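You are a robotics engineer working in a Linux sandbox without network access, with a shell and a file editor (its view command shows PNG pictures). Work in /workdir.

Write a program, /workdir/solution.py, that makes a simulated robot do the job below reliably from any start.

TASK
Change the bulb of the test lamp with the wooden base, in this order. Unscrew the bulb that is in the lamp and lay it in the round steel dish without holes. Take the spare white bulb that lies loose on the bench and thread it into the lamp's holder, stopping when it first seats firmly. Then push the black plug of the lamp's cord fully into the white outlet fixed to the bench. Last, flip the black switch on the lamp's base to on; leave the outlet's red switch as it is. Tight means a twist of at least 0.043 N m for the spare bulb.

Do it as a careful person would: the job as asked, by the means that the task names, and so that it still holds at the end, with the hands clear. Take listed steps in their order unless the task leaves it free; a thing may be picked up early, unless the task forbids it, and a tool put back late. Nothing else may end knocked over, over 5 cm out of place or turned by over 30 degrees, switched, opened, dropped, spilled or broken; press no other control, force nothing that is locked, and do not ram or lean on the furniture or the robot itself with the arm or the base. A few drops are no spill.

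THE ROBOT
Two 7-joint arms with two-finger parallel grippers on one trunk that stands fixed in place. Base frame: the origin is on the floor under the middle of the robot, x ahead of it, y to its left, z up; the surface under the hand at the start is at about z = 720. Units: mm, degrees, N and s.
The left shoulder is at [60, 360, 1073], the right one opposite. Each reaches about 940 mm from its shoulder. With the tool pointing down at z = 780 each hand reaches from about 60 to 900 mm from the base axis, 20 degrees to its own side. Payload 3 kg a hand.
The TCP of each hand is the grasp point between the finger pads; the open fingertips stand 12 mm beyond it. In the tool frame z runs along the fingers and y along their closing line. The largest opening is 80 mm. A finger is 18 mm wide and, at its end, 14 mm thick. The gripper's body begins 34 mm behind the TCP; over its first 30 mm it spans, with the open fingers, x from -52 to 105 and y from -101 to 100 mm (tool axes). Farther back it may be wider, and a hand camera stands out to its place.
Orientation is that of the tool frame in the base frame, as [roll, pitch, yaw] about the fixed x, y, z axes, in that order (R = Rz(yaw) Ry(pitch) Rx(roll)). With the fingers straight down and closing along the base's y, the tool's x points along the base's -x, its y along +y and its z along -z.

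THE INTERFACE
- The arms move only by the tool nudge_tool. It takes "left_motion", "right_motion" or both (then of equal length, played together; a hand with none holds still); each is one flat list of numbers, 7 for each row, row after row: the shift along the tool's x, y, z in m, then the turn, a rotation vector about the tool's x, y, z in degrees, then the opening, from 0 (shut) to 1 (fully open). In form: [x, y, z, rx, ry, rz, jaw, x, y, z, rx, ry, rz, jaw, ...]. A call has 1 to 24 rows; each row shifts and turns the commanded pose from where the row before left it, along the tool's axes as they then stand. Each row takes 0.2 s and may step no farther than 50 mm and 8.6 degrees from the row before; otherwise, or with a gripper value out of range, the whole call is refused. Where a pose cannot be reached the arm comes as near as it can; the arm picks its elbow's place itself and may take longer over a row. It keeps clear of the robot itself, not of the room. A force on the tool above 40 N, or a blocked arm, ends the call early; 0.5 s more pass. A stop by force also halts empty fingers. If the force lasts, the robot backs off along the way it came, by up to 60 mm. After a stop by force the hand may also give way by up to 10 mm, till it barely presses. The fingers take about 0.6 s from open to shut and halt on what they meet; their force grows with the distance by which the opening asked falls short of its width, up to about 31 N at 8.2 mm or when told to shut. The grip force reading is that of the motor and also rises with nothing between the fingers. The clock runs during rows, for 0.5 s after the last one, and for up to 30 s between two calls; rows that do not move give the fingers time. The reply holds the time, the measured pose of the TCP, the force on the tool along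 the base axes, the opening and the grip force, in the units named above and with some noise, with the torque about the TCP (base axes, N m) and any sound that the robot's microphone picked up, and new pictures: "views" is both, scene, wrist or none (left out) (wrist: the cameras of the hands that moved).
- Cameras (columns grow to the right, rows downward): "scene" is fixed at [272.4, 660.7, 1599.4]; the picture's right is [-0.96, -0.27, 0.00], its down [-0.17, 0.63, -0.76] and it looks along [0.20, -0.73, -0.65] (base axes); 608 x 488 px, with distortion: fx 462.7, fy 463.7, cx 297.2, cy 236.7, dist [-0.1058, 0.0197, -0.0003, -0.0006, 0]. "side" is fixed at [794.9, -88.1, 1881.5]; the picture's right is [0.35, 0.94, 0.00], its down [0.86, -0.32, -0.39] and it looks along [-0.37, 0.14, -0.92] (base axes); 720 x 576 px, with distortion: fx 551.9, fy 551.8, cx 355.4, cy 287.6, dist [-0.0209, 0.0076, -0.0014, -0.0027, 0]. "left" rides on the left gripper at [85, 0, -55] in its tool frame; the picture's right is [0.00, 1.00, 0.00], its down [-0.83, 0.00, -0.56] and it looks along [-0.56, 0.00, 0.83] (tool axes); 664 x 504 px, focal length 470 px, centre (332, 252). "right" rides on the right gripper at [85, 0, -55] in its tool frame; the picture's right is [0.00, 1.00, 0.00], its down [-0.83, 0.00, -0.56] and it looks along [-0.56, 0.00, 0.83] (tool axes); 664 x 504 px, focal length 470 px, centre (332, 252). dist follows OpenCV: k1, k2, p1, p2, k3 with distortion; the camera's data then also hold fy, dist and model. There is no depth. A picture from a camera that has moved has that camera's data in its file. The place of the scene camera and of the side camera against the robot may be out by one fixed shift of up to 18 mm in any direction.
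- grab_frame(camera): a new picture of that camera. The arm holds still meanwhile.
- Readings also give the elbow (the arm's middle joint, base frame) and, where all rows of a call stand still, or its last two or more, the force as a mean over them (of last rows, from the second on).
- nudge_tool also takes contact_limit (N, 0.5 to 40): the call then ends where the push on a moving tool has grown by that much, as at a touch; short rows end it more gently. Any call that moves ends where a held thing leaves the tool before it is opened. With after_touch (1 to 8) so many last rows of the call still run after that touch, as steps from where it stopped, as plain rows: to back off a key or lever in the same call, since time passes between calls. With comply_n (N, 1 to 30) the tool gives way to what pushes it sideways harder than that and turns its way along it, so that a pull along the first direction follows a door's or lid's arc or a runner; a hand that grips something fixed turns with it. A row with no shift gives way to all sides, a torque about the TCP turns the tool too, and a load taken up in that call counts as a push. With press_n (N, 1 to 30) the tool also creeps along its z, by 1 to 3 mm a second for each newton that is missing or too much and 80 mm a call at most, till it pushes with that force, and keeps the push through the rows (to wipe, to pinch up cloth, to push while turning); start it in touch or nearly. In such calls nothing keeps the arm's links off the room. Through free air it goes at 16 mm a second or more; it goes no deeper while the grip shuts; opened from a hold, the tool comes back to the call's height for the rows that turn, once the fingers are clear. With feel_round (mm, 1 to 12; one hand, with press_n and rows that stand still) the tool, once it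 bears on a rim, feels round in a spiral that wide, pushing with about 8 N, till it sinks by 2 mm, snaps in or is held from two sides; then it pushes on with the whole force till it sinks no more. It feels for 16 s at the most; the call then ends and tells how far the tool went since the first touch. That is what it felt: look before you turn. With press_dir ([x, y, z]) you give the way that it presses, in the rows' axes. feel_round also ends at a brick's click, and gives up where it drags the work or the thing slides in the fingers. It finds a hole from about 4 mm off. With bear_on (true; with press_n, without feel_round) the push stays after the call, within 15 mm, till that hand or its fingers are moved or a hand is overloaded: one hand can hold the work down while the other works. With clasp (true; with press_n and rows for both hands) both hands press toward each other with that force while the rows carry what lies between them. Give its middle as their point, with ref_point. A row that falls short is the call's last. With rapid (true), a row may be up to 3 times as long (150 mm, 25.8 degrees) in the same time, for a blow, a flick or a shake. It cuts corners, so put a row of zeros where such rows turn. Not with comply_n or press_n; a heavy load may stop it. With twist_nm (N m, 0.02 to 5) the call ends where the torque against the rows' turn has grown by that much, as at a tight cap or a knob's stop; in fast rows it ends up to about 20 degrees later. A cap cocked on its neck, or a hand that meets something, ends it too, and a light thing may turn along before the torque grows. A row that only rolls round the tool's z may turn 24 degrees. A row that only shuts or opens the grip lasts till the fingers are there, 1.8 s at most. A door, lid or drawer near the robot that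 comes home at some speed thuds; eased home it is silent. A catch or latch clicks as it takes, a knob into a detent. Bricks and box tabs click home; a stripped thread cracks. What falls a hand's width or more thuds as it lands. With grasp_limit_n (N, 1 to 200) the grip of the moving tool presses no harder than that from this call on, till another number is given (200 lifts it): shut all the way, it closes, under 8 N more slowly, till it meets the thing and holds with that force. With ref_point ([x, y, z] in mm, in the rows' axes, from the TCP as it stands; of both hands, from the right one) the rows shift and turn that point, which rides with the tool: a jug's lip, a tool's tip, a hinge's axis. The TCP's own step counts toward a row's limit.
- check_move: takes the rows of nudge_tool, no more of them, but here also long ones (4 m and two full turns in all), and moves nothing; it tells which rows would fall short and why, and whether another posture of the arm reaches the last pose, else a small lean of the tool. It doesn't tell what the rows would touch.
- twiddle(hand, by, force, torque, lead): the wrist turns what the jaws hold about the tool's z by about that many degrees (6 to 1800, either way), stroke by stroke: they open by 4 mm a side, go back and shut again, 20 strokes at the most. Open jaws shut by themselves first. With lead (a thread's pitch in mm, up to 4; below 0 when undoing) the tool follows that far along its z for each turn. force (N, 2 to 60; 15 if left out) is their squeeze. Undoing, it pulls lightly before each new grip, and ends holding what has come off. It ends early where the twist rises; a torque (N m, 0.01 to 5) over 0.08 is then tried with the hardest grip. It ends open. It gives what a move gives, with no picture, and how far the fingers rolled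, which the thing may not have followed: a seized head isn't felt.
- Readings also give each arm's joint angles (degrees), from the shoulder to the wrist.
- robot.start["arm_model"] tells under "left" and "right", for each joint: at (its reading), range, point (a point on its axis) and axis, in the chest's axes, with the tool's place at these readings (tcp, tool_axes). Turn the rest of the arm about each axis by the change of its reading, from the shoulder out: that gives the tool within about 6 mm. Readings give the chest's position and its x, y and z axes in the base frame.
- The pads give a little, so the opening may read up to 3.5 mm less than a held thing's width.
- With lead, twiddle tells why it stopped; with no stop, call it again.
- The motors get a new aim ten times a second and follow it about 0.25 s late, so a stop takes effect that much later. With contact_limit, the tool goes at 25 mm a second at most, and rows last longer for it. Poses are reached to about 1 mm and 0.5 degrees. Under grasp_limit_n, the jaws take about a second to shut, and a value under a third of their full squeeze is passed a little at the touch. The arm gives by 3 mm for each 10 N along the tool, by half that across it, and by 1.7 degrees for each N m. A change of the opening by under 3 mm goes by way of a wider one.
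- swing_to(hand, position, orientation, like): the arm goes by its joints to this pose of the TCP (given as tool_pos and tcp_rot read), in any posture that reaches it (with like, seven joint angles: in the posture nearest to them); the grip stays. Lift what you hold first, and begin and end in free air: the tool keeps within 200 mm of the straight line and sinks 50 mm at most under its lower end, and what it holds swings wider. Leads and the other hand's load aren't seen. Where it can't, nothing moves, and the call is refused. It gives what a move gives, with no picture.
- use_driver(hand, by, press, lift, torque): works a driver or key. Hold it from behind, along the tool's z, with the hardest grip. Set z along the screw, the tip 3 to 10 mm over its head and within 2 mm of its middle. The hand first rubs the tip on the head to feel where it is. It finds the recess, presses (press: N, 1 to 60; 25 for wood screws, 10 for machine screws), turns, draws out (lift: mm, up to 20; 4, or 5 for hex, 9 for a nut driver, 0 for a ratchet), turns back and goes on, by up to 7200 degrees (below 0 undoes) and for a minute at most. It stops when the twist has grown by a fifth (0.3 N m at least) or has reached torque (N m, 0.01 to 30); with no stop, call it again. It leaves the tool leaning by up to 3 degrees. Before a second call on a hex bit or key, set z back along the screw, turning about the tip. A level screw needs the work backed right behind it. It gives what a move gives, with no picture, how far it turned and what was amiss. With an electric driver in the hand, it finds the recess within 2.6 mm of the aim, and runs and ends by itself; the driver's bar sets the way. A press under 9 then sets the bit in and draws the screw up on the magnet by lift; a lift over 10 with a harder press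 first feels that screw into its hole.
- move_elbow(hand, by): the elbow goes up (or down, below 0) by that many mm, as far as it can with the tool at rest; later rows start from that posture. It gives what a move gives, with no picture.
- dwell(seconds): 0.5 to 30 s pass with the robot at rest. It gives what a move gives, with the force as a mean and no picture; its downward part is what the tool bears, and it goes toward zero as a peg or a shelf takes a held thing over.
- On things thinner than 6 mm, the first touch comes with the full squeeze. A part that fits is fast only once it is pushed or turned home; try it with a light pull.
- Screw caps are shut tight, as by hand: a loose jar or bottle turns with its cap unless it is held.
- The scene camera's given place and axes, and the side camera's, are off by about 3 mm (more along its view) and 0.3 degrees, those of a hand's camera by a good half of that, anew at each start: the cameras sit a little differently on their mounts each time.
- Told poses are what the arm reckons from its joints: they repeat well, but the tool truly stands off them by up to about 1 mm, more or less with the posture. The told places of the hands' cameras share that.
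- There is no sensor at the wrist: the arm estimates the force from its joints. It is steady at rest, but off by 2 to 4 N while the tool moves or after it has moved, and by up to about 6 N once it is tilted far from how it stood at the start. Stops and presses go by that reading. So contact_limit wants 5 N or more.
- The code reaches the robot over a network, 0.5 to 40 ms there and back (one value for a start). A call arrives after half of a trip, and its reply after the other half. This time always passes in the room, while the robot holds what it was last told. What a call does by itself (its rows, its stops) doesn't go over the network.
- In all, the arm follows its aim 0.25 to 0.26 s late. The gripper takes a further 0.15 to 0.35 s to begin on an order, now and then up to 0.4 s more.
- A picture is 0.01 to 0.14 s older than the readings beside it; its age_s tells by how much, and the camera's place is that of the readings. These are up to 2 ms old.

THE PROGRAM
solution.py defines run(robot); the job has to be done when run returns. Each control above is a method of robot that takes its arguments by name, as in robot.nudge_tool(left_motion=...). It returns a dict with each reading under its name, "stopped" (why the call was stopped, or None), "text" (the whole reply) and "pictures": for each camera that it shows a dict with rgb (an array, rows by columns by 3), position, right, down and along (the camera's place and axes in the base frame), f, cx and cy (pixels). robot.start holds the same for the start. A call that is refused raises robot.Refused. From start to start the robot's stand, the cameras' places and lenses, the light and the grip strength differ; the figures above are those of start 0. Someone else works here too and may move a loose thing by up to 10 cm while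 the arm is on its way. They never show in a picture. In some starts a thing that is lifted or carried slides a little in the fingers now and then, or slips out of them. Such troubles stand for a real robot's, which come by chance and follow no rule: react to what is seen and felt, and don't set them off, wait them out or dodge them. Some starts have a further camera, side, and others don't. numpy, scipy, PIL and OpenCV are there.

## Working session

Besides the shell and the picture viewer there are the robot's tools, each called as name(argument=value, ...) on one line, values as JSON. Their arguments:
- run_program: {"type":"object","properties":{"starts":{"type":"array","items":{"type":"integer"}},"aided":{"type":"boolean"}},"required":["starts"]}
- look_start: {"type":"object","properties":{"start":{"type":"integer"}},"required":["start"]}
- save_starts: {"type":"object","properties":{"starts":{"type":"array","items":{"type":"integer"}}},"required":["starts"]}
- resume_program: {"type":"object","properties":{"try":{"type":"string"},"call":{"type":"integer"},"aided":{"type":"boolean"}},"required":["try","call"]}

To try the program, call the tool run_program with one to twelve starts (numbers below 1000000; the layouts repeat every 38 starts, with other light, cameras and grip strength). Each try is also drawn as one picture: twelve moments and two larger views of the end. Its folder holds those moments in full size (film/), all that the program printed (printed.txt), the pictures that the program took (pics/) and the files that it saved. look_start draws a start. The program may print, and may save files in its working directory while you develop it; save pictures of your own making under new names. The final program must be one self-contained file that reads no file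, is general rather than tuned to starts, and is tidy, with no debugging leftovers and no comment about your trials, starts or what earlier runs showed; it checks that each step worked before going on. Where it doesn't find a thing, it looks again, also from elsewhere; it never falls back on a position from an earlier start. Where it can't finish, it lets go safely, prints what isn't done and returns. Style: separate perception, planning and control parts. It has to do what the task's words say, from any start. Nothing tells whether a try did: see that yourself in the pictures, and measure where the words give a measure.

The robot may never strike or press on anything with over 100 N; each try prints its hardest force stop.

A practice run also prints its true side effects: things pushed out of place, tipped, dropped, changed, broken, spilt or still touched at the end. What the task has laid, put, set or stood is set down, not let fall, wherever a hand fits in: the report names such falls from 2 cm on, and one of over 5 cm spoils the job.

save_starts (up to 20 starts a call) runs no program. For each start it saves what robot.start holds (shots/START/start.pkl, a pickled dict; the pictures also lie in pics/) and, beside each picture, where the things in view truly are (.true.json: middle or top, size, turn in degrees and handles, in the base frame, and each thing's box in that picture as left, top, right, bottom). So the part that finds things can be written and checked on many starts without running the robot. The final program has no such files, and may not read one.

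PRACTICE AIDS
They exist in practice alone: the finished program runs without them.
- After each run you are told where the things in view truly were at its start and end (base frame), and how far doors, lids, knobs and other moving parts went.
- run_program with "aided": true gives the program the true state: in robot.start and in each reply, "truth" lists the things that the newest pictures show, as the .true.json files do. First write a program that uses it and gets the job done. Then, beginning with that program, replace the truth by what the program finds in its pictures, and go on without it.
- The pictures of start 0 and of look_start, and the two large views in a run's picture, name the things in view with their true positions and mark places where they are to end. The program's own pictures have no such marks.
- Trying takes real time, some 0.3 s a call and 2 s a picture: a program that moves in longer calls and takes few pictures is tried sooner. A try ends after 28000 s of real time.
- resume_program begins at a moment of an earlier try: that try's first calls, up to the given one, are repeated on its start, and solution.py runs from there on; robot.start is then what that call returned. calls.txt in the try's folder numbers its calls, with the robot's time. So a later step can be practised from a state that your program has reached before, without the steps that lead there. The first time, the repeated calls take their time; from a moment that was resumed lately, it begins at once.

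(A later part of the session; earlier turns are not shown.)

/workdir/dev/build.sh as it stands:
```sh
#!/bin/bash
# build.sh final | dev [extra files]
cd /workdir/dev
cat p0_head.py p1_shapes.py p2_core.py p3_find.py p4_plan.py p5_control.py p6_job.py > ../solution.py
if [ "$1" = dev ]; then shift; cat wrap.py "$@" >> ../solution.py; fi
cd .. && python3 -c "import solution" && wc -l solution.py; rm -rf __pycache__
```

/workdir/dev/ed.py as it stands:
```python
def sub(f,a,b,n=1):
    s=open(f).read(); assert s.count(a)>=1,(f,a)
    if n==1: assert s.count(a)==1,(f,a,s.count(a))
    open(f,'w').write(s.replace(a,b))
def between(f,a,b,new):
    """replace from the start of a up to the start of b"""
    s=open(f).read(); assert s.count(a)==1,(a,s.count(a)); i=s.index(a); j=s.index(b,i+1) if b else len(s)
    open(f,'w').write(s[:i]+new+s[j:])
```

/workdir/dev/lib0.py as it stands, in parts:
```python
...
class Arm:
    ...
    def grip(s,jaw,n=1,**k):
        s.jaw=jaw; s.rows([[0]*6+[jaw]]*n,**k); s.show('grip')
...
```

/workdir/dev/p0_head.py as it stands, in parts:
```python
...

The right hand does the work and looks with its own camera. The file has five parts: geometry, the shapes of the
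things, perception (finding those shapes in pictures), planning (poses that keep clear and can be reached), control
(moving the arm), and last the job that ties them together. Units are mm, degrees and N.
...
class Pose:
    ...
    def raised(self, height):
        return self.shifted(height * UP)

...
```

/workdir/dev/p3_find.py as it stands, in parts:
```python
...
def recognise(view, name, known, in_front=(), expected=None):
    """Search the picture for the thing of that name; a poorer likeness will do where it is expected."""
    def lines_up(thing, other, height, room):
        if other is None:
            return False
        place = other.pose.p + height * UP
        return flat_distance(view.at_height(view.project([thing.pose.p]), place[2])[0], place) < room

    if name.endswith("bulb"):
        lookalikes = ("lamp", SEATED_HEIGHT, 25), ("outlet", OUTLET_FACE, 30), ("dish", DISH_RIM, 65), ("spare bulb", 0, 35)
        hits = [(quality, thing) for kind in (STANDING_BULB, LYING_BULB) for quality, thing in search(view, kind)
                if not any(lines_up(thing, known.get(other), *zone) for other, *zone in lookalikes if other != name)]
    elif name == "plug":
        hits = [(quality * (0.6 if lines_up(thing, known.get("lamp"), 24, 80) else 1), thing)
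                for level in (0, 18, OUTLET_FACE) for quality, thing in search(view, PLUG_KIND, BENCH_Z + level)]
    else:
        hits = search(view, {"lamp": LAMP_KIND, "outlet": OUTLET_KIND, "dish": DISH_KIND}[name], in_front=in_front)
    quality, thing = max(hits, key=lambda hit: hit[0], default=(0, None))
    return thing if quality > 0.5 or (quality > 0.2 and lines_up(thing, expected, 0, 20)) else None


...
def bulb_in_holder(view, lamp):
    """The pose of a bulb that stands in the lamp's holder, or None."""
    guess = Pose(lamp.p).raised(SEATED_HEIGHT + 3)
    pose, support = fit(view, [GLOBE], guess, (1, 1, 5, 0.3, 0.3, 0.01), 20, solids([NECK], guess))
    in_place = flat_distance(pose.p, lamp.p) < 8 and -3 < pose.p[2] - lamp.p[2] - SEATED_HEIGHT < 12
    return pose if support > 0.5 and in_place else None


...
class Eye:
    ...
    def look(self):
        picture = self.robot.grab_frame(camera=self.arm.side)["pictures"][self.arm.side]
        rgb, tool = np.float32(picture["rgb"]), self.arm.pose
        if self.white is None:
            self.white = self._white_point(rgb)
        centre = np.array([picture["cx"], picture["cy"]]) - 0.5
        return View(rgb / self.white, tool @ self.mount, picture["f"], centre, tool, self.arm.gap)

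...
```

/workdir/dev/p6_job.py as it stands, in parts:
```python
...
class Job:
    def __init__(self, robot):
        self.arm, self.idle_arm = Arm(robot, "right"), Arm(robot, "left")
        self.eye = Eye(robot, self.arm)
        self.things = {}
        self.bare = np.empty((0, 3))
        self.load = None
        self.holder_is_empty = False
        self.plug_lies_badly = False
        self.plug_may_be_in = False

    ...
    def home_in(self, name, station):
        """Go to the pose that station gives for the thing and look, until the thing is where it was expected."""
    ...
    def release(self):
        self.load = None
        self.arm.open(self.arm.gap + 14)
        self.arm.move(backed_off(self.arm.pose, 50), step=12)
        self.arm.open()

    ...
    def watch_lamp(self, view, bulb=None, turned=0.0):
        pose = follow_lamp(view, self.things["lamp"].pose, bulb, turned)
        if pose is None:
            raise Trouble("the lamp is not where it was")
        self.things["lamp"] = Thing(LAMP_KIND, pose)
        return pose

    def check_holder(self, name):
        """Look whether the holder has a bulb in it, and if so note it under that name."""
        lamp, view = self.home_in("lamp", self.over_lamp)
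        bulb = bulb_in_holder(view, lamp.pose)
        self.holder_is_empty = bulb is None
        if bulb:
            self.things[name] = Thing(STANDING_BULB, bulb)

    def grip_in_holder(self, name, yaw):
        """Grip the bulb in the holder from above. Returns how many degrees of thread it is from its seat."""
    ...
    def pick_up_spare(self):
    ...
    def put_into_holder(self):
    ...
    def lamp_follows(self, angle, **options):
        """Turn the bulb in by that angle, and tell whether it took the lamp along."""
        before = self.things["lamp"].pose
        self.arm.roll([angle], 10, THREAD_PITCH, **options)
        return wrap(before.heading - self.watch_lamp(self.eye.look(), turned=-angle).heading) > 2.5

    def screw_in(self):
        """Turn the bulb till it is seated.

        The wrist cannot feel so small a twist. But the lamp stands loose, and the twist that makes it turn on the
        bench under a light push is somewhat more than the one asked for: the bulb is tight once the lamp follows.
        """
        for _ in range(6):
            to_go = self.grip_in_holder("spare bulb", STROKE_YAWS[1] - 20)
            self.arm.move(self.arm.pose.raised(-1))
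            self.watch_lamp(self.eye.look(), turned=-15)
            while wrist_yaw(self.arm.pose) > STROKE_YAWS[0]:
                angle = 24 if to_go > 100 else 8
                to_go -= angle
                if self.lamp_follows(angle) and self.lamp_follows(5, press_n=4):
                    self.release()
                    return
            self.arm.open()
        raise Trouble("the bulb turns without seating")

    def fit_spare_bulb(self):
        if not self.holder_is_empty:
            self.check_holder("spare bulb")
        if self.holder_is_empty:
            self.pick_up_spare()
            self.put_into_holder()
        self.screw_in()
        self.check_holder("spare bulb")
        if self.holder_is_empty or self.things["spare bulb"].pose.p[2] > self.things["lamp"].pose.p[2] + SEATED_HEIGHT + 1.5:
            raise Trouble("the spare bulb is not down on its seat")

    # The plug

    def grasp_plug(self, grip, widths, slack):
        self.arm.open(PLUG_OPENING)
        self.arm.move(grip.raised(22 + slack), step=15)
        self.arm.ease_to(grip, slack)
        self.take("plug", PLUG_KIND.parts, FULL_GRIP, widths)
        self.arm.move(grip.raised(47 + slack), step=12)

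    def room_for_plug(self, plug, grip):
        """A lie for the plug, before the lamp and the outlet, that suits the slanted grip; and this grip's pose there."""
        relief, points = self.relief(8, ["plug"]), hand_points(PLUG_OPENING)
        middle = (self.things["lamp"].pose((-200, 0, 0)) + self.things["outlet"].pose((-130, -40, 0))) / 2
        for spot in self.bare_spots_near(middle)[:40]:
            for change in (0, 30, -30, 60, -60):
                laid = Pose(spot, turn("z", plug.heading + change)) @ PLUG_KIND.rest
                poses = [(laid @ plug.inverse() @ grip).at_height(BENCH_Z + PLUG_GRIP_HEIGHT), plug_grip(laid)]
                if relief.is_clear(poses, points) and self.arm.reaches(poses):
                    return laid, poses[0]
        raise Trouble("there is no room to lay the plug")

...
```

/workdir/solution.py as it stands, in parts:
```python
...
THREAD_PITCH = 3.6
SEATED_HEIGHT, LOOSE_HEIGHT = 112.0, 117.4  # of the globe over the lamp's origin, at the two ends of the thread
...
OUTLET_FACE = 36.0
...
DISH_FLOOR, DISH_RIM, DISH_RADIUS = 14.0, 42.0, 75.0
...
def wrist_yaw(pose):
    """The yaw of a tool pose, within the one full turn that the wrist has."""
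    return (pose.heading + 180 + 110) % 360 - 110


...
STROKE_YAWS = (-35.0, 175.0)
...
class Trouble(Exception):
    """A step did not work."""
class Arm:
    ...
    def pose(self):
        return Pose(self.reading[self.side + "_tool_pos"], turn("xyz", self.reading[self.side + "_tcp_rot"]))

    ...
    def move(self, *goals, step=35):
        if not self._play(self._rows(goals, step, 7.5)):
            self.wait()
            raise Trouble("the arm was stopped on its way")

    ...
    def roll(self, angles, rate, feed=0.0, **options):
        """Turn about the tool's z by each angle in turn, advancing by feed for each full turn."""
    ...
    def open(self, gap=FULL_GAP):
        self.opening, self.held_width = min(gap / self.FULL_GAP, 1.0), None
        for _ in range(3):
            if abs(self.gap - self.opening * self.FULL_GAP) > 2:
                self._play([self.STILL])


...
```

View /workdir/runs/019_start1/film.png

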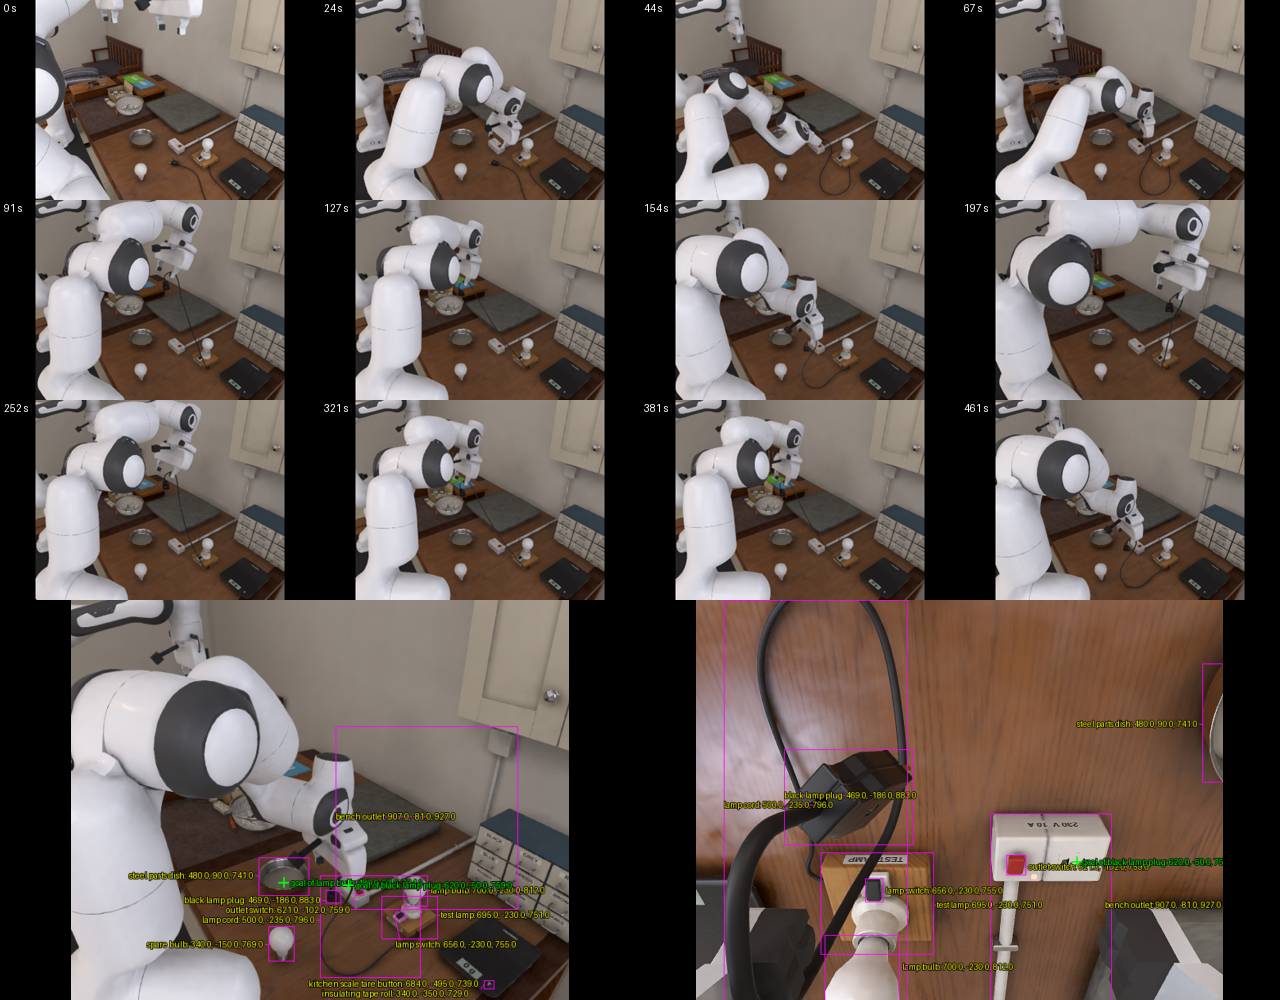

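```bash
cd /workdir/dev; cat > /tmp/e.py <<'EOF'
import sys; sys.path.insert(0,'/workdir/dev')
from ed import *
sub('p3_find.py','''        lookalikes = ("lamp", SEATED_HEIGHT, 25), ("outlet", OUTLET_FACE, 30), ("dish", DISH_RIM, 65), ("spare bulb", 0, 35)
''','''        lookalikes = [("lamp", SEATED_HEIGHT, 25), ("outlet", OUTLET_FACE, 30), ("dish", DISH_RIM, 65),
                      ("spare bulb", 0, 35)]
''')
sub('p6_job.py','''        """A lie for the plug, before the lamp and the outlet, that suits the slanted grip; and this grip's pose there."""''',
'''        """A lie for the plug that suits the slanted grip, and the tool pose that lays it there from this grip."""''')
between('p6_job.py','    def screw_in(self):','    # The plug','''    def screw_in(self):
        """Turn the bulb till it is seated.

        The wrist cannot feel so small a twist. But the lamp stands loose, and the twist that makes it turn on the
        bench under a light push is somewhat more than the one asked for: the bulb is tight once the lamp follows.
        """
        for _ in range(6):
            to_go = self.grip_in_holder("spare bulb", STROKE_YAWS[1] - 20)
            self.arm.move(self.arm.pose.raised(-1))
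            self.watch_lamp(self.eye.look(), turned=-15)
            while wrist_yaw(self.arm.pose) > STROKE_YAWS[0]:
                angle = 24 if to_go > 100 else 8
                to_go -= angle
                if self.lamp_follows(angle) and self.lamp_follows(5, press_n=4):
                    if to_go > 200:
                        self.arm.roll([wrist_yaw(self.arm.pose) - STROKE_YAWS[1]], 10, THREAD_PITCH)
                        raise Trouble("the bulb binds before it is seated")
                    self.spare_is_tight = True
                    self.release()
                    return
            self.arm.open()
        raise Trouble("the bulb turns without seating")

    def fit_spare_bulb(self):
        if not self.holder_is_empty:
            self.check_holder("spare bulb")
        if self.holder_is_empty:
            self.pick_up_spare()
            self.put_into_holder()
        if not self.spare_is_tight:
            self.screw_in()
        lamp, view = self.home_in("lamp", self.over_lamp)
        bulb = bulb_in_holder(view, lamp.pose)
        if bulb is None or bulb.p[2] > lamp.pose.p[2] + SEATED_HEIGHT + 2:
            raise Trouble("the spare bulb is not down on its seat")

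''')
sub('p6_job.py','''        self.holder_is_empty = False
        self.plug_lies''','''        self.holder_is_empty = False
        self.spare_is_tight = False
        self.plug_lies''')
sub('p0_head.py','''The right hand does the work and looks with its own camera. The file has five parts: geometry, the shapes of the
things,''','''The right hand does the work and looks with its own camera. The parts of this file are: geometry, the shapes of the
things,''')
EOF
python3 /tmp/e.py; ./build.sh final; awk 'length>120{print FILENAME": "FNR": "length}' ../solution.py; python3 -m pyflakes ../solution.py 2>&1 | head
```

```text
1322 solution.py
python3.13: No module named pyflakes
```

run_program(starts=[100,101,102,103,104,105,106,107,108,109,110,111])

```text
start 100: the program ran to its end; ended at 230 s after 256 calls; force stops 0; side effects: none; picture: runs/020_start100/film.png
truly, at the start (base frame, mm): test lamp middle [695.0, -230.0, 751.0], turned -90.0 degrees; lamp bulb middle [700.0, -230.0, 812.0], turned -90.0 degrees; parts dish top [480.0, 90.0, 734.0], turned -90.0 degrees; black lamp plug middle [535.0, -159.0, 727.0], turned -150.0 degrees; bench outlet middle [907.0, -81.0, 927.0], turned -90.0 degrees; lamp switch middle [656.0, -230.0, 755.0], turned to -12.0 degrees (shut -12.0, open 12.0)
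truly, at the end (base frame, mm): test lamp middle [698.0, -230.0, 751.0], turned -102.0 degrees; lamp bulb middle [476.0, 93.0, 758.0], turned -98.0 degrees; parts dish top [480.0, 90.0, 734.0], turned -90.0 degrees; black lamp plug middle [620.0, -50.0, 766.0], turned -90.0 degrees; bench outlet middle [907.0, -81.0, 927.0], turned -90.0 degrees; lamp switch middle [661.0, -222.0, 755.0], turned to 12.0 degrees (shut -12.0, open 12.0); spare bulb middle [703.0, -231.0, 812.0], turned 77.0 degrees; lamp cord middle [570.0, -233.0, 747.0]; outlet switch middle [620.0, -102.0, 759.0], turned to 12.0 degrees (shut -12.0, open 12.0); insulating tape roll middle [340.0, -350.0, 729.0], turned -90.0 degrees; kitchen scale tare button middle [684.0, -495.0, 739.0], slid to -0.0 (shut 0.0, open 2.0); kitchen scale middle [770.0, -440.0, 729.0], turned -90.0 degrees; steel parts dish middle [480.0, 90.0, 741.0], turned -90.0 degrees
truly, parts that move: lamp switch turns from -12 (shut) to 12 (open) degrees: -12 at the start, -12 to 12 on the way, 12 at the end; outlet switch turns from -12 (shut) to 12 (open) degrees: 12 at the start, 12 to 12 on the way, 12 at the end; kitchen scale tare button slides from 0 (shut) to 2 (open) mm: -0 at the start, -0 to -0 on the way, -0 at the end; black-plug drawer slides from 0 (shut) to 117 (open) mm: 0 at the start, 0 to 0 on the way, 0 at the end; blue-plug drawer slides from 0 (shut) to 117 (open) mm: 0 at the start, 0 to 0 on the way, 0 at the end; grey-plug drawer slides from 0 (shut) to 117 (open) mm: 0 at the start, 0 to 0 on the way, 0 at the end; passed-goods drawer slides from 0 (shut) to 117 (open) mm: 0 at the start, 0 to 0 on the way, 0 at the end; green-plug drawer slides from 0 (shut) to 117 (open) mm: 0 at the start, 0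 to 0 on the way, 0 at the end
Done: the old bulb lies in the dish, and the lamp is lit.

start 101: the program ran to its end; ended at 230 s after 251 calls; force stops 0; side effects: none; picture: runs/020_start101/film.png
truly, at the start (base frame, mm): test lamp middle [695.0, -180.0, 751.0], turned -90.0 degrees; lamp bulb middle [700.0, -180.0, 812.0], turned -90.0 degrees; parts dish top [480.0, 140.0, 734.0], turned -90.0 degrees; black lamp plug middle [535.0, -109.0, 727.0], turned -150.0 degrees; bench outlet middle [907.0, -31.0, 927.0], turned -90.0 degrees; lamp switch middle [656.0, -180.0, 755.0], turned to -12.0 degrees (shut -12.0, open 12.0)
truly, at the end (base frame, mm): test lamp middle [697.0, -179.0, 751.0], turned -104.0 degrees; lamp bulb middle [478.0, 146.0, 758.0], turned -98.0 degrees; parts dish top [480.0, 140.0, 734.0], turned -90.0 degrees; black lamp plug middle [620.0, 0.0, 766.0], turned -90.0 degrees; bench outlet middle [907.0, -31.0, 927.0], turned -90.0 degrees; lamp switch middle [660.0, -170.0, 755.0], turned to 12.0 degrees (shut -12.0, open 12.0); spare bulb middle [702.0, -180.0, 812.0], turned 75.0 degrees; lamp cord middle [568.0, -183.0, 747.0]; outlet switch middle [621.0, -52.0, 759.0], turned to 12.0 degrees (shut -12.0, open 12.0); insulating tape roll middle [340.0, -300.0, 729.0], turned -90.0 degrees; kitchen scale tare button middle [684.0, -445.0, 739.0], slid to -0.0 (shut 0.0, open 2.0); kitchen scale middle [770.0, -390.0, 729.0], turned -90.0 degrees; top bench drawer middle [485.0, -280.0, 586.0], slid to 0.0 (shut 0.0, open 414.0); steel parts dish middle [480.0, 140.0, 741.0], turned -90.0 degrees
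truly, parts that move: lamp switch turns from -12 (shut) to 12 (open) degrees: -12 at the start, -12 to 12 on the way, 12 at the end; outlet switch turns from -12 (shut) to 12 (open) degrees: 12 at the start, 12 to 12 on the way, 12 at the end; kitchen scale tare button slides from 0 (shut) to 2 (open) mm: -0 at the start, -0 to -0 on the way, -0 at the end; black-plug drawer slides from 0 (shut) to 117 (open) mm: 0 at the start, 0 to 0 on the way, 0 at the end; blue-plug drawer slides from 0 (shut) to 117 (open) mm: 0 at the start, 0 to 0 on the way, 0 at the end; grey-plug drawer slides from 0 (shut) to 117 (open) mm: 0 at the start, 0 to 0 on the way, 0 at the end; passed-goods drawer slides from 0 (shut) to 117 (open) mm: 0 at the start, 0 to 0 on the way, 0 at the end; green-plug drawer slides from 0 (shut) to 117 (open) mm: 0 at the start, 0 to 0 on the way, 0 at the end
Done: the old bulb lies in the dish, and the lamp is lit.

start 102: the program ran to its end; ended at 229 s after 230 calls; force stops 0; side effects: none; picture: runs/020_start102/film.png
truly, at the start (base frame, mm): test lamp middle [695.0, -230.0, 751.0], turned -90.0 degrees; lamp bulb middle [700.0, -230.0, 812.0], turned -90.0 degrees; parts dish top [480.0, 90.0, 734.0], turned -90.0 degrees; black lamp plug middle [535.0, -159.0, 727.0], turned -150.0 degrees; bench outlet middle [907.0, -81.0, 927.0], turned -90.0 degrees; lamp switch middle [656.0, -230.0, 755.0], turned to -12.0 degrees (shut -12.0, open 12.0)
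truly, at the end (base frame, mm): test lamp middle [696.0, -230.0, 751.0], turned -98.0 degrees; lamp bulb middle [476.0, 94.0, 758.0], turned -97.0 degrees; parts dish top [480.0, 90.0, 734.0], turned -90.0 degrees; black lamp plug middle [620.0, -50.0, 766.0], turned -90.0 degrees; bench outlet middle [907.0, -81.0, 927.0], turned -90.0 degrees; lamp switch middle [659.0, -225.0, 755.0], turned to 12.0 degrees (shut -12.0, open 12.0); spare bulb middle [701.0, -231.0, 812.0], turned 81.0 degrees; lamp cord middle [573.0, -239.0, 747.0]; outlet switch middle [620.0, -102.0, 759.0], turned to 12.0 degrees (shut -12.0, open 12.0); insulating tape roll middle [340.0, -350.0, 729.0], turned -90.0 degrees; kitchen scale tare button middle [684.0, -495.0, 739.0], slid to -0.0 (shut 0.0, open 2.0); kitchen scale middle [770.0, -440.0, 729.0], turned -90.0 degrees; top bench drawer middle [485.0, -330.0, 586.0], slid to 0.0 (shut 0.0, open 414.0); steel parts dish middle [480.0, 90.0, 741.0], turned -90.0 degrees
truly, parts that move: lamp switch turns from -12 (shut) to 12 (open) degrees: -12 at the start, -12 to 12 on the way, 12 at the end; outlet switch turns from -12 (shut) to 12 (open) degrees: 12 at the start, 12 to 12 on the way, 12 at the end; kitchen scale tare button slides from 0 (shut) to 2 (open) mm: -0 at the start, -0 to -0 on the way, -0 at the end; black-plug drawer slides from 0 (shut) to 117 (open) mm: 0 at the start, 0 to 0 on the way, 0 at the end; blue-plug drawer slides from 0 (shut) to 117 (open) mm: 0 at the start, 0 to 0 on the way, 0 at the end; grey-plug drawer slides from 0 (shut) to 117 (open) mm: 0 at the start, 0 to 0 on the way, 0 at the end; passed-goods drawer slides from 0 (shut) to 117 (open) mm: 0 at the start, 0 to 0 on the way, 0 at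 the end; green-plug drawer slides from 0 (shut) to 117 (open) mm: 0 at the start, 0 to 0 on the way, 0 at the end
Done: the old bulb lies in the dish, and the lamp is lit.

start 103: the program ran to its end; ended at 229 s after 245 calls; force stops 0; side effects: none; picture: runs/020_start103/film.png
truly, at the start (base frame, mm): test lamp middle [695.0, -180.0, 751.0], turned -90.0 degrees; lamp bulb middle [700.0, -180.0, 812.0], turned -90.0 degrees; parts dish top [480.0, 140.0, 734.0], turned -90.0 degrees; black lamp plug middle [535.0, -109.0, 727.0], turned -150.0 degrees; bench outlet middle [907.0, -31.0, 927.0], turned -90.0 degrees; lamp switch middle [656.0, -180.0, 755.0], turned to -12.0 degrees (shut -12.0, open 12.0)
truly, at the end (base frame, mm): test lamp middle [697.0, -182.0, 751.0], turned -96.0 degrees; lamp bulb middle [476.0, 127.0, 758.0], turned -94.0 degrees; parts dish top [480.0, 140.0, 734.0], turned -90.0 degrees; black lamp plug middle [620.0, 1.0, 766.0], turned -90.0 degrees; bench outlet middle [907.0, -31.0, 927.0], turned -90.0 degrees; lamp switch middle [660.0, -177.0, 755.0], turned to 12.0 degrees (shut -12.0, open 12.0); spare bulb middle [702.0, -182.0, 812.0], turned 82.0 degrees; lamp cord middle [575.0, -188.0, 747.0]; outlet switch middle [621.0, -52.0, 759.0], turned to 12.0 degrees (shut -12.0, open 12.0); kitchen scale tare button middle [684.0, -445.0, 739.0], slid to -0.0 (shut 0.0, open 2.0); insulating tape roll middle [340.0, -300.0, 729.0], turned -90.0 degrees; kitchen scale middle [770.0, -390.0, 729.0], turned -90.0 degrees; steel parts dish middle [480.0, 140.0, 741.0], turned -90.0 degrees
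truly, parts that move: lamp switch turns from -12 (shut) to 12 (open) degrees: -12 at the start, -12 to 12 on the way, 12 at the end; outlet switch turns from -12 (shut) to 12 (open) degrees: 12 at the start, 12 to 12 on the way, 12 at the end; kitchen scale tare button slides from 0 (shut) to 2 (open) mm: -0 at the start, -0 to -0 on the way, -0 at the end; black-plug drawer slides from 0 (shut) to 117 (open) mm: 0 at the start, 0 to 0 on the way, 0 at the end; blue-plug drawer slides from 0 (shut) to 117 (open) mm: 0 at the start, 0 to 0 on the way, 0 at the end; passed-goods drawer slides from 0 (shut) to 117 (open) mm: 0 at the start, 0 to 0 on the way, 0 at the end; grey-plug drawer slides from 0 (shut) to 117 (open) mm: 0 at the start, 0 to 0 on the way, 0 at the end; green-plug drawer slides from 0 (shut) to 117 (open) mm: 0 at the start, 0 to 0 on the way, 0 at the end
Done: the old bulb lies in the dish, and the lamp is lit.

start 104: the program ran to its end; ended at 220 s after 243 calls; force stops 0; side effects: none; picture: runs/020_start104/film.png
truly, at the start (base frame, mm): test lamp middle [695.0, -230.0, 751.0], turned -90.0 degrees; lamp bulb middle [700.0, -230.0, 812.0], turned -90.0 degrees; parts dish top [480.0, 90.0, 734.0], turned -90.0 degrees; black lamp plug middle [535.0, -159.0, 727.0], turned -150.0 degrees; bench outlet middle [907.0, -81.0, 927.0], turned -90.0 degrees; lamp switch middle [656.0, -230.0, 755.0], turned to -12.0 degrees (shut -12.0, open 12.0)
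truly, at the end (base frame, mm): test lamp middle [696.0, -230.0, 751.0], turned -98.0 degrees; lamp bulb middle [478.0, 96.0, 758.0], turned -98.0 degrees; parts dish top [480.0, 90.0, 734.0], turned -90.0 degrees; black lamp plug middle [620.0, -50.0, 766.0], turned -90.0 degrees; bench outlet middle [907.0, -81.0, 927.0], turned -90.0 degrees; lamp switch middle [659.0, -225.0, 755.0], turned to 12.0 degrees (shut -12.0, open 12.0); spare bulb middle [701.0, -231.0, 812.0], turned 74.0 degrees; lamp cord middle [574.0, -238.0, 747.0]; outlet switch middle [620.0, -102.0, 759.0], turned to 12.0 degrees (shut -12.0, open 12.0); insulating tape roll middle [340.0, -350.0, 729.0], turned -90.0 degrees; kitchen scale tare button middle [684.0, -495.0, 739.0], slid to -0.0 (shut 0.0, open 2.0); kitchen scale middle [770.0, -440.0, 729.0], turned -90.0 degrees; steel parts dish middle [480.0, 90.0, 741.0], turned -90.0 degrees
truly, parts that move: lamp switch turns from -12 (shut) to 12 (open) degrees: -12 at the start, -12 to 12 on the way, 12 at the end; outlet switch turns from -12 (shut) to 12 (open) degrees: 12 at the start, 12 to 12 on the way, 12 at the end; kitchen scale tare button slides from 0 (shut) to 2 (open) mm: -0 at the start, -0 to -0 on the way, -0 at the end; black-plug drawer slides from 0 (shut) to 117 (open) mm: 0 at the start, 0 to 0 on the way, 0 at the end; blue-plug drawer slides from 0 (shut) to 117 (open) mm: 0 at the start, 0 to 0 on the way, 0 at the end; grey-plug drawer slides from 0 (shut) to 117 (open) mm: 0 at the start, 0 to 0 on the way, 0 at the end; passed-goods drawer slides from 0 (shut) to 117 (open) mm: 0 at the start, 0 to 0 on the way, 0 at the end; green-plug drawer slides from 0 (shut) to 117 (open) mm: 0 at the start, 0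 to 0 on the way, 0 at the end
Done: the old bulb lies in the dish, and the lamp is lit.

start 105: the program ran to its end; ended at 234 s after 253 calls; force stops 0; side effects: none; picture: runs/020_start105/film.png
truly, at the start (base frame, mm): test lamp middle [695.0, -180.0, 751.0], turned -90.0 degrees; lamp bulb middle [700.0, -180.0, 812.0], turned -90.0 degrees; parts dish top [480.0, 140.0, 734.0], turned -90.0 degrees; black lamp plug middle [535.0, -109.0, 727.0], turned -150.0 degrees; bench outlet middle [907.0, -31.0, 927.0], turned -90.0 degrees; lamp switch middle [656.0, -180.0, 755.0], turned to -12.0 degrees (shut -12.0, open 12.0)
truly, at the end (base frame, mm): test lamp middle [695.0, -179.0, 751.0], turned -104.0 degrees; lamp bulb middle [477.0, 141.0, 758.0], turned -99.0 degrees; parts dish top [480.0, 140.0, 734.0], turned -90.0 degrees; black lamp plug middle [620.0, 0.0, 766.0], turned -90.0 degrees; bench outlet middle [907.0, -31.0, 927.0], turned -90.0 degrees; lamp switch middle [659.0, -170.0, 755.0], turned to 12.0 degrees (shut -12.0, open 12.0); spare bulb middle [700.0, -180.0, 812.0], turned 75.0 degrees; lamp cord middle [566.0, -181.0, 747.0]; outlet switch middle [621.0, -52.0, 759.0], turned to 12.0 degrees (shut -12.0, open 12.0); insulating tape roll middle [340.0, -300.0, 729.0], turned -90.0 degrees; kitchen scale tare button middle [684.0, -445.0, 739.0], slid to -0.0 (shut 0.0, open 2.0); kitchen scale middle [770.0, -390.0, 729.0], turned -90.0 degrees; steel parts dish middle [480.0, 140.0, 741.0], turned -90.0 degrees
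truly, parts that move: lamp switch turns from -12 (shut) to 12 (open) degrees: -12 at the start, -12 to 12 on the way, 12 at the end; outlet switch turns from -12 (shut) to 12 (open) degrees: 12 at the start, 12 to 12 on the way, 12 at the end; kitchen scale tare button slides from 0 (shut) to 2 (open) mm: -0 at the start, -0 to -0 on the way, -0 at the end; black-plug drawer slides from 0 (shut) to 117 (open) mm: 0 at the start, 0 to 0 on the way, 0 at the end; blue-plug drawer slides from 0 (shut) to 117 (open) mm: 0 at the start, 0 to 0 on the way, 0 at the end; grey-plug drawer slides from 0 (shut) to 117 (open) mm: 0 at the start, 0 to 0 on the way, 0 at the end; passed-goods drawer slides from 0 (shut) to 117 (open) mm: 0 at the start, 0 to 0 on the way, 0 at the end; green-plug drawer slides from 0 (shut) to 117 (open) mm: 0 at the start, 0 to 0 on the way, 0 at the end
Done: the old bulb lies in the dish, and the lamp is lit.

start 106: the program ran to its end; ended at 228 s after 235 calls; force stops 0; side effects: none; picture: runs/020_start106/film.png
truly, at the start (base frame, mm): test lamp middle [695.0, -230.0, 751.0], turned -90.0 degrees; lamp bulb middle [700.0, -230.0, 812.0], turned -90.0 degrees; parts dish top [480.0, 90.0, 734.0], turned -90.0 degrees; black lamp plug middle [535.0, -159.0, 727.0], turned -150.0 degrees; bench outlet middle [907.0, -81.0, 927.0], turned -90.0 degrees; lamp switch middle [656.0, -230.0, 755.0], turned to -12.0 degrees (shut -12.0, open 12.0)
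truly, at the end (base frame, mm): test lamp middle [696.0, -229.0, 751.0], turned -99.0 degrees; lamp bulb middle [477.0, 97.0, 758.0], turned -99.0 degrees; parts dish top [480.0, 90.0, 734.0], turned -90.0 degrees; black lamp plug middle [620.0, -50.0, 766.0], turned -90.0 degrees; bench outlet middle [907.0, -81.0, 927.0], turned -90.0 degrees; lamp switch middle [659.0, -223.0, 755.0], turned to 12.0 degrees (shut -12.0, open 12.0); spare bulb middle [701.0, -230.0, 812.0], turned 80.0 degrees; lamp cord middle [573.0, -236.0, 747.0]; outlet switch middle [621.0, -102.0, 759.0], turned to 12.0 degrees (shut -12.0, open 12.0); insulating tape roll middle [340.0, -350.0, 729.0], turned -90.0 degrees; kitchen scale tare button middle [684.0, -495.0, 739.0], slid to -0.0 (shut 0.0, open 2.0); kitchen scale middle [770.0, -440.0, 729.0], turned -90.0 degrees; top bench drawer middle [485.0, -330.0, 586.0], slid to 0.0 (shut 0.0, open 414.0); steel parts dish middle [480.0, 90.0, 741.0], turned -90.0 degrees
truly, parts that move: lamp switch turns from -12 (shut) to 12 (open) degrees: -12 at the start, -12 to 12 on the way, 12 at the end; outlet switch turns from -12 (shut) to 12 (open) degrees: 12 at the start, 12 to 12 on the way, 12 at the end; kitchen scale tare button slides from 0 (shut) to 2 (open) mm: -0 at the start, -0 to -0 on the way, -0 at the end; black-plug drawer slides from 0 (shut) to 117 (open) mm: 0 at the start, 0 to 0 on the way, 0 at the end; blue-plug drawer slides from 0 (shut) to 117 (open) mm: 0 at the start, 0 to 0 on the way, 0 at the end; grey-plug drawer slides from 0 (shut) to 117 (open) mm: 0 at the start, 0 to 0 on the way, 0 at the end; passed-goods drawer slides from 0 (shut) to 117 (open) mm: 0 at the start, 0 to 0 on the way, 0 at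 the end; green-plug drawer slides from 0 (shut) to 117 (open) mm: 0 at the start, 0 to 0 on the way, 0 at the end
Done: the old bulb lies in the dish, and the lamp is lit.

start 107: the program ran to its end; ended at 227 s after 245 calls; force stops 0; side effects: none; picture: runs/020_start107/film.png
truly, at the start (base frame, mm): test lamp middle [695.0, -180.0, 751.0], turned -90.0 degrees; lamp bulb middle [700.0, -180.0, 812.0], turned -90.0 degrees; parts dish top [480.0, 140.0, 734.0], turned -90.0 degrees; black lamp plug middle [535.0, -109.0, 727.0], turned -150.0 degrees; bench outlet middle [907.0, -31.0, 927.0], turned -90.0 degrees; lamp switch middle [656.0, -180.0, 755.0], turned to -12.0 degrees (shut -12.0, open 12.0)
truly, at the end (base frame, mm): test lamp middle [697.0, -180.0, 751.0], turned -97.0 degrees; lamp bulb middle [476.0, 143.0, 758.0], turned -97.0 degrees; parts dish top [480.0, 140.0, 734.0], turned -90.0 degrees; black lamp plug middle [620.0, 1.0, 766.0], turned -90.0 degrees; bench outlet middle [907.0, -31.0, 927.0], turned -90.0 degrees; lamp switch middle [659.0, -175.0, 755.0], turned to 12.0 degrees (shut -12.0, open 12.0); spare bulb middle [701.0, -180.0, 812.0], turned 81.0 degrees; lamp cord middle [575.0, -188.0, 747.0]; outlet switch middle [621.0, -52.0, 759.0], turned to 12.0 degrees (shut -12.0, open 12.0); insulating tape roll middle [340.0, -300.0, 729.0], turned -90.0 degrees; kitchen scale tare button middle [684.0, -445.0, 739.0], slid to -0.0 (shut 0.0, open 2.0); kitchen scale middle [770.0, -390.0, 729.0], turned -90.0 degrees; steel parts dish middle [480.0, 140.0, 741.0], turned -90.0 degrees
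truly, parts that move: lamp switch turns from -12 (shut) to 12 (open) degrees: -12 at the start, -12 to 12 on the way, 12 at the end; outlet switch turns from -12 (shut) to 12 (open) degrees: 12 at the start, 12 to 12 on the way, 12 at the end; kitchen scale tare button slides from 0 (shut) to 2 (open) mm: -0 at the start, -0 to -0 on the way, -0 at the end; black-plug drawer slides from 0 (shut) to 117 (open) mm: 0 at the start, 0 to 0 on the way, 0 at the end; blue-plug drawer slides from 0 (shut) to 117 (open) mm: 0 at the start, 0 to 0 on the way, 0 at the end; grey-plug drawer slides from 0 (shut) to 117 (open) mm: 0 at the start, 0 to 0 on the way, 0 at the end; passed-goods drawer slides from 0 (shut) to 117 (open) mm: 0 at the start, 0 to 0 on the way, 0 at the end; green-plug drawer slides from 0 (shut) to 117 (open) mm: 0 at the start, 0 to 0 on the way, 0 at the end
Done: the old bulb lies in the dish, and the lamp is lit.

start 108: the program ran to its end; ended at 232 s after 242 calls; force stops 0; side effects: none; picture: runs/020_start108/film.png
truly, at the start (base frame, mm): test lamp middle [695.0, -230.0, 751.0], turned -90.0 degrees; lamp bulb middle [700.0, -230.0, 812.0], turned -90.0 degrees; parts dish top [480.0, 90.0, 734.0], turned -90.0 degrees; black lamp plug middle [535.0, -159.0, 727.0], turned -150.0 degrees; bench outlet middle [907.0, -81.0, 927.0], turned -90.0 degrees; lamp switch middle [656.0, -230.0, 755.0], turned to -12.0 degrees (shut -12.0, open 12.0)
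truly, at the end (base frame, mm): test lamp middle [695.0, -229.0, 751.0], turned -98.0 degrees; lamp bulb middle [478.0, 94.0, 758.0], turned -98.0 degrees; parts dish top [480.0, 90.0, 734.0], turned -90.0 degrees; black lamp plug middle [620.0, -50.0, 766.0], turned -90.0 degrees; bench outlet middle [907.0, -81.0, 927.0], turned -90.0 degrees; lamp switch middle [658.0, -224.0, 755.0], turned to 12.0 degrees (shut -12.0, open 12.0); spare bulb middle [700.0, -230.0, 812.0], turned 81.0 degrees; lamp cord middle [573.0, -239.0, 747.0]; outlet switch middle [620.0, -102.0, 759.0], turned to 12.0 degrees (shut -12.0, open 12.0); insulating tape roll middle [340.0, -350.0, 729.0], turned -90.0 degrees; kitchen scale tare button middle [684.0, -495.0, 739.0], slid to -0.0 (shut 0.0, open 2.0); kitchen scale middle [770.0, -440.0, 729.0], turned -90.0 degrees; top bench drawer middle [485.0, -330.0, 586.0], slid to 0.0 (shut 0.0, open 414.0); steel parts dish middle [480.0, 90.0, 741.0], turned -90.0 degrees
truly, parts that move: lamp switch turns from -12 (shut) to 12 (open) degrees: -12 at the start, -12 to 12 on the way, 12 at the end; outlet switch turns from -12 (shut) to 12 (open) degrees: 12 at the start, 12 to 12 on the way, 12 at the end; kitchen scale tare button slides from 0 (shut) to 2 (open) mm: -0 at the start, -0 to -0 on the way, -0 at the end; black-plug drawer slides from 0 (shut) to 117 (open) mm: 0 at the start, 0 to 0 on the way, 0 at the end; blue-plug drawer slides from 0 (shut) to 117 (open) mm: 0 at the start, 0 to 0 on the way, 0 at the end; grey-plug drawer slides from 0 (shut) to 117 (open) mm: 0 at the start, 0 to 0 on the way, 0 at the end; passed-goods drawer slides from 0 (shut) to 117 (open) mm: 0 at the start, 0 to 0 on the way, 0 at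 the end; green-plug drawer slides from 0 (shut) to 117 (open) mm: 0 at the start, 0 to 0 on the way, 0 at the end
Done: the old bulb lies in the dish, and the lamp is lit.

start 109: the program ran to its end; ended at 229 s after 236 calls; force stops 0; side effects: none; picture: runs/020_start109/film.png
truly, at the start (base frame, mm): test lamp middle [695.0, -180.0, 751.0], turned -90.0 degrees; lamp bulb middle [700.0, -180.0, 812.0], turned -90.0 degrees; parts dish top [480.0, 140.0, 734.0], turned -90.0 degrees; black lamp plug middle [535.0, -109.0, 727.0], turned -150.0 degrees; bench outlet middle [907.0, -31.0, 927.0], turned -90.0 degrees; lamp switch middle [656.0, -180.0, 755.0], turned to -12.0 degrees (shut -12.0, open 12.0)
truly, at the end (base frame, mm): test lamp middle [695.0, -179.0, 751.0], turned -99.0 degrees; lamp bulb middle [478.0, 145.0, 758.0], turned -98.0 degrees; parts dish top [480.0, 140.0, 734.0], turned -90.0 degrees; black lamp plug middle [620.0, 0.0, 766.0], turned -90.0 degrees; bench outlet middle [907.0, -31.0, 927.0], turned -90.0 degrees; lamp switch middle [658.0, -173.0, 755.0], turned to 12.0 degrees (shut -12.0, open 12.0); spare bulb middle [700.0, -179.0, 812.0], turned 80.0 degrees; lamp cord middle [571.0, -185.0, 747.0]; outlet switch middle [621.0, -52.0, 759.0], turned to 12.0 degrees (shut -12.0, open 12.0); insulating tape roll middle [340.0, -300.0, 729.0], turned -90.0 degrees; kitchen scale tare button middle [684.0, -445.0, 739.0], slid to -0.0 (shut 0.0, open 2.0); kitchen scale middle [770.0, -390.0, 729.0], turned -90.0 degrees; steel parts dish middle [480.0, 140.0, 741.0], turned -90.0 degrees
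truly, parts that move: lamp switch turns from -12 (shut) to 12 (open) degrees: -12 at the start, -12 to 12 on the way, 12 at the end; outlet switch turns from -12 (shut) to 12 (open) degrees: 12 at the start, 12 to 12 on the way, 12 at the end; kitchen scale tare button slides from 0 (shut) to 2 (open) mm: -0 at the start, -0 to -0 on the way, -0 at the end; black-plug drawer slides from 0 (shut) to 117 (open) mm: 0 at the start, 0 to 0 on the way, 0 at the end; blue-plug drawer slides from 0 (shut) to 117 (open) mm: 0 at the start, 0 to 0 on the way, 0 at the end; grey-plug drawer slides from 0 (shut) to 117 (open) mm: 0 at the start, 0 to 0 on the way, 0 at the end; passed-goods drawer slides from 0 (shut) to 117 (open) mm: 0 at the start, 0 to 0 on the way, 0 at the end; green-plug drawer slides from 0 (shut) to 117 (open) mm: 0 at the start, 0 to 0 on the way, 0 at the end
Done: the old bulb lies in the dish, and the lamp is lit.

start 110: the program ran to its end; ended at 232 s after 247 calls; force stops 0; side effects: none; picture: runs/020_start110/film.png
truly, at the start (base frame, mm): test lamp middle [695.0, -230.0, 751.0], turned -90.0 degrees; lamp bulb middle [700.0, -230.0, 812.0], turned -90.0 degrees; parts dish top [480.0, 90.0, 734.0], turned -90.0 degrees; black lamp plug middle [535.0, -159.0, 727.0], turned -150.0 degrees; bench outlet middle [907.0, -81.0, 927.0], turned -90.0 degrees; lamp switch middle [656.0, -230.0, 755.0], turned to -12.0 degrees (shut -12.0, open 12.0)
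truly, at the end (base frame, mm): test lamp middle [697.0, -228.0, 751.0], turned -96.0 degrees; lamp bulb middle [477.0, 81.0, 758.0], turned -91.0 degrees; parts dish top [480.0, 90.0, 734.0], turned -90.0 degrees; black lamp plug middle [620.0, -50.0, 766.0], turned -90.0 degrees; bench outlet middle [907.0, -81.0, 927.0], turned -90.0 degrees; lamp switch middle [659.0, -223.0, 755.0], turned to 12.0 degrees (shut -12.0, open 12.0); spare bulb middle [702.0, -228.0, 812.0], turned 79.0 degrees; lamp cord middle [576.0, -238.0, 747.0]; outlet switch middle [620.0, -102.0, 759.0], turned to 12.0 degrees (shut -12.0, open 12.0); insulating tape roll middle [340.0, -350.0, 729.0], turned -90.0 degrees; kitchen scale tare button middle [684.0, -495.0, 739.0], slid to -0.0 (shut 0.0, open 2.0); kitchen scale middle [770.0, -440.0, 729.0], turned -90.0 degrees; steel parts dish middle [480.0, 90.0, 741.0], turned -90.0 degrees
truly, parts that move: lamp switch turns from -12 (shut) to 12 (open) degrees: -12 at the start, -12 to 12 on the way, 12 at the end; outlet switch turns from -12 (shut) to 12 (open) degrees: 12 at the start, 12 to 12 on the way, 12 at the end; kitchen scale tare button slides from 0 (shut) to 2 (open) mm: -0 at the start, -0 to -0 on the way, -0 at the end; black-plug drawer slides from 0 (shut) to 117 (open) mm: 0 at the start, 0 to 0 on the way, 0 at the end; blue-plug drawer slides from 0 (shut) to 117 (open) mm: 0 at the start, 0 to 0 on the way, 0 at the end; grey-plug drawer slides from 0 (shut) to 117 (open) mm: 0 at the start, 0 to 0 on the way, 0 at the end; passed-goods drawer slides from 0 (shut) to 117 (open) mm: 0 at the start, 0 to 0 on the way, 0 at the end; green-plug drawer slides from 0 (shut) to 117 (open) mm: 0 at the start, 0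 to 0 on the way, 0 at the end
Done: the old bulb lies in the dish, and the lamp is lit.

start 111: the program ran to its end; ended at 233 s after 240 calls; force stops 0; side effects: none; picture: runs/020_start111/film.png
truly, at the start (base frame, mm): test lamp middle [695.0, -180.0, 751.0], turned -90.0 degrees; lamp bulb middle [700.0, -180.0, 812.0], turned -90.0 degrees; parts dish top [480.0, 140.0, 734.0], turned -90.0 degrees; black lamp plug middle [535.0, -109.0, 727.0], turned -150.0 degrees; bench outlet middle [907.0, -31.0, 927.0], turned -90.0 degrees; lamp switch middle [656.0, -180.0, 755.0], turned to -12.0 degrees (shut -12.0, open 12.0)
truly, at the end (base frame, mm): test lamp middle [696.0, -180.0, 751.0], turned -104.0 degrees; lamp bulb middle [477.0, 144.0, 758.0], turned -96.0 degrees; parts dish top [480.0, 140.0, 734.0], turned -90.0 degrees; black lamp plug middle [620.0, 0.0, 766.0], turned -90.0 degrees; bench outlet middle [907.0, -31.0, 927.0], turned -90.0 degrees; lamp switch middle [660.0, -171.0, 755.0], turned to 12.0 degrees (shut -12.0, open 12.0); spare bulb middle [701.0, -181.0, 812.0], turned 74.0 degrees; lamp cord middle [566.0, -182.0, 747.0]; outlet switch middle [621.0, -52.0, 759.0], turned to 12.0 degrees (shut -12.0, open 12.0); insulating tape roll middle [340.0, -300.0, 729.0], turned -90.0 degrees; kitchen scale tare button middle [684.0, -445.0, 739.0], slid to -0.0 (shut 0.0, open 2.0); kitchen scale middle [770.0, -390.0, 729.0], turned -90.0 degrees; steel parts dish middle [480.0, 140.0, 741.0], turned -90.0 degrees
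truly, parts that move: lamp switch turns from -12 (shut) to 12 (open) degrees: -12 at the start, -12 to 12 on the way, 12 at the end; outlet switch turns from -12 (shut) to 12 (open) degrees: 12 at the start, 12 to 12 on the way, 12 at the end; kitchen scale tare button slides from 0 (shut) to 2 (open) mm: -0 at the start, -0 to -0 on the way, -0 at the end; black-plug drawer slides from 0 (shut) to 117 (open) mm: 0 at the start, 0 to 0 on the way, 0 at the end; blue-plug drawer slides from 0 (shut) to 117 (open) mm: 0 at the start, 0 to 0 on the way, 0 at the end; grey-plug drawer slides from 0 (shut) to 117 (open) mm: 0 at the start, 0 to 0 on the way, 0 at the end; passed-goods drawer slides from 0 (shut) to 117 (open) mm: 0 at the start, 0 to 0 on the way, 0 at the end; green-plug drawer slides from 0 (shut) to 117 (open) mm: 0 at the start, 0 to 0 on the way, 0 at the end
Done: the old bulb lies in the dish, and the lamp is lit.
```

```bash
cd /workdir; cp -r dev dev_bak2; cp solution.py dev_bak2/solution_020.py; cat runs/020_start1{00,05,11}/printed.txt
```

```text
Done: the old bulb lies in the dish, and the lamp is lit.
Done: the old bulb lies in the dish, and the lamp is lit.
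Done: the old bulb lies in the dish, and the lamp is lit.
```

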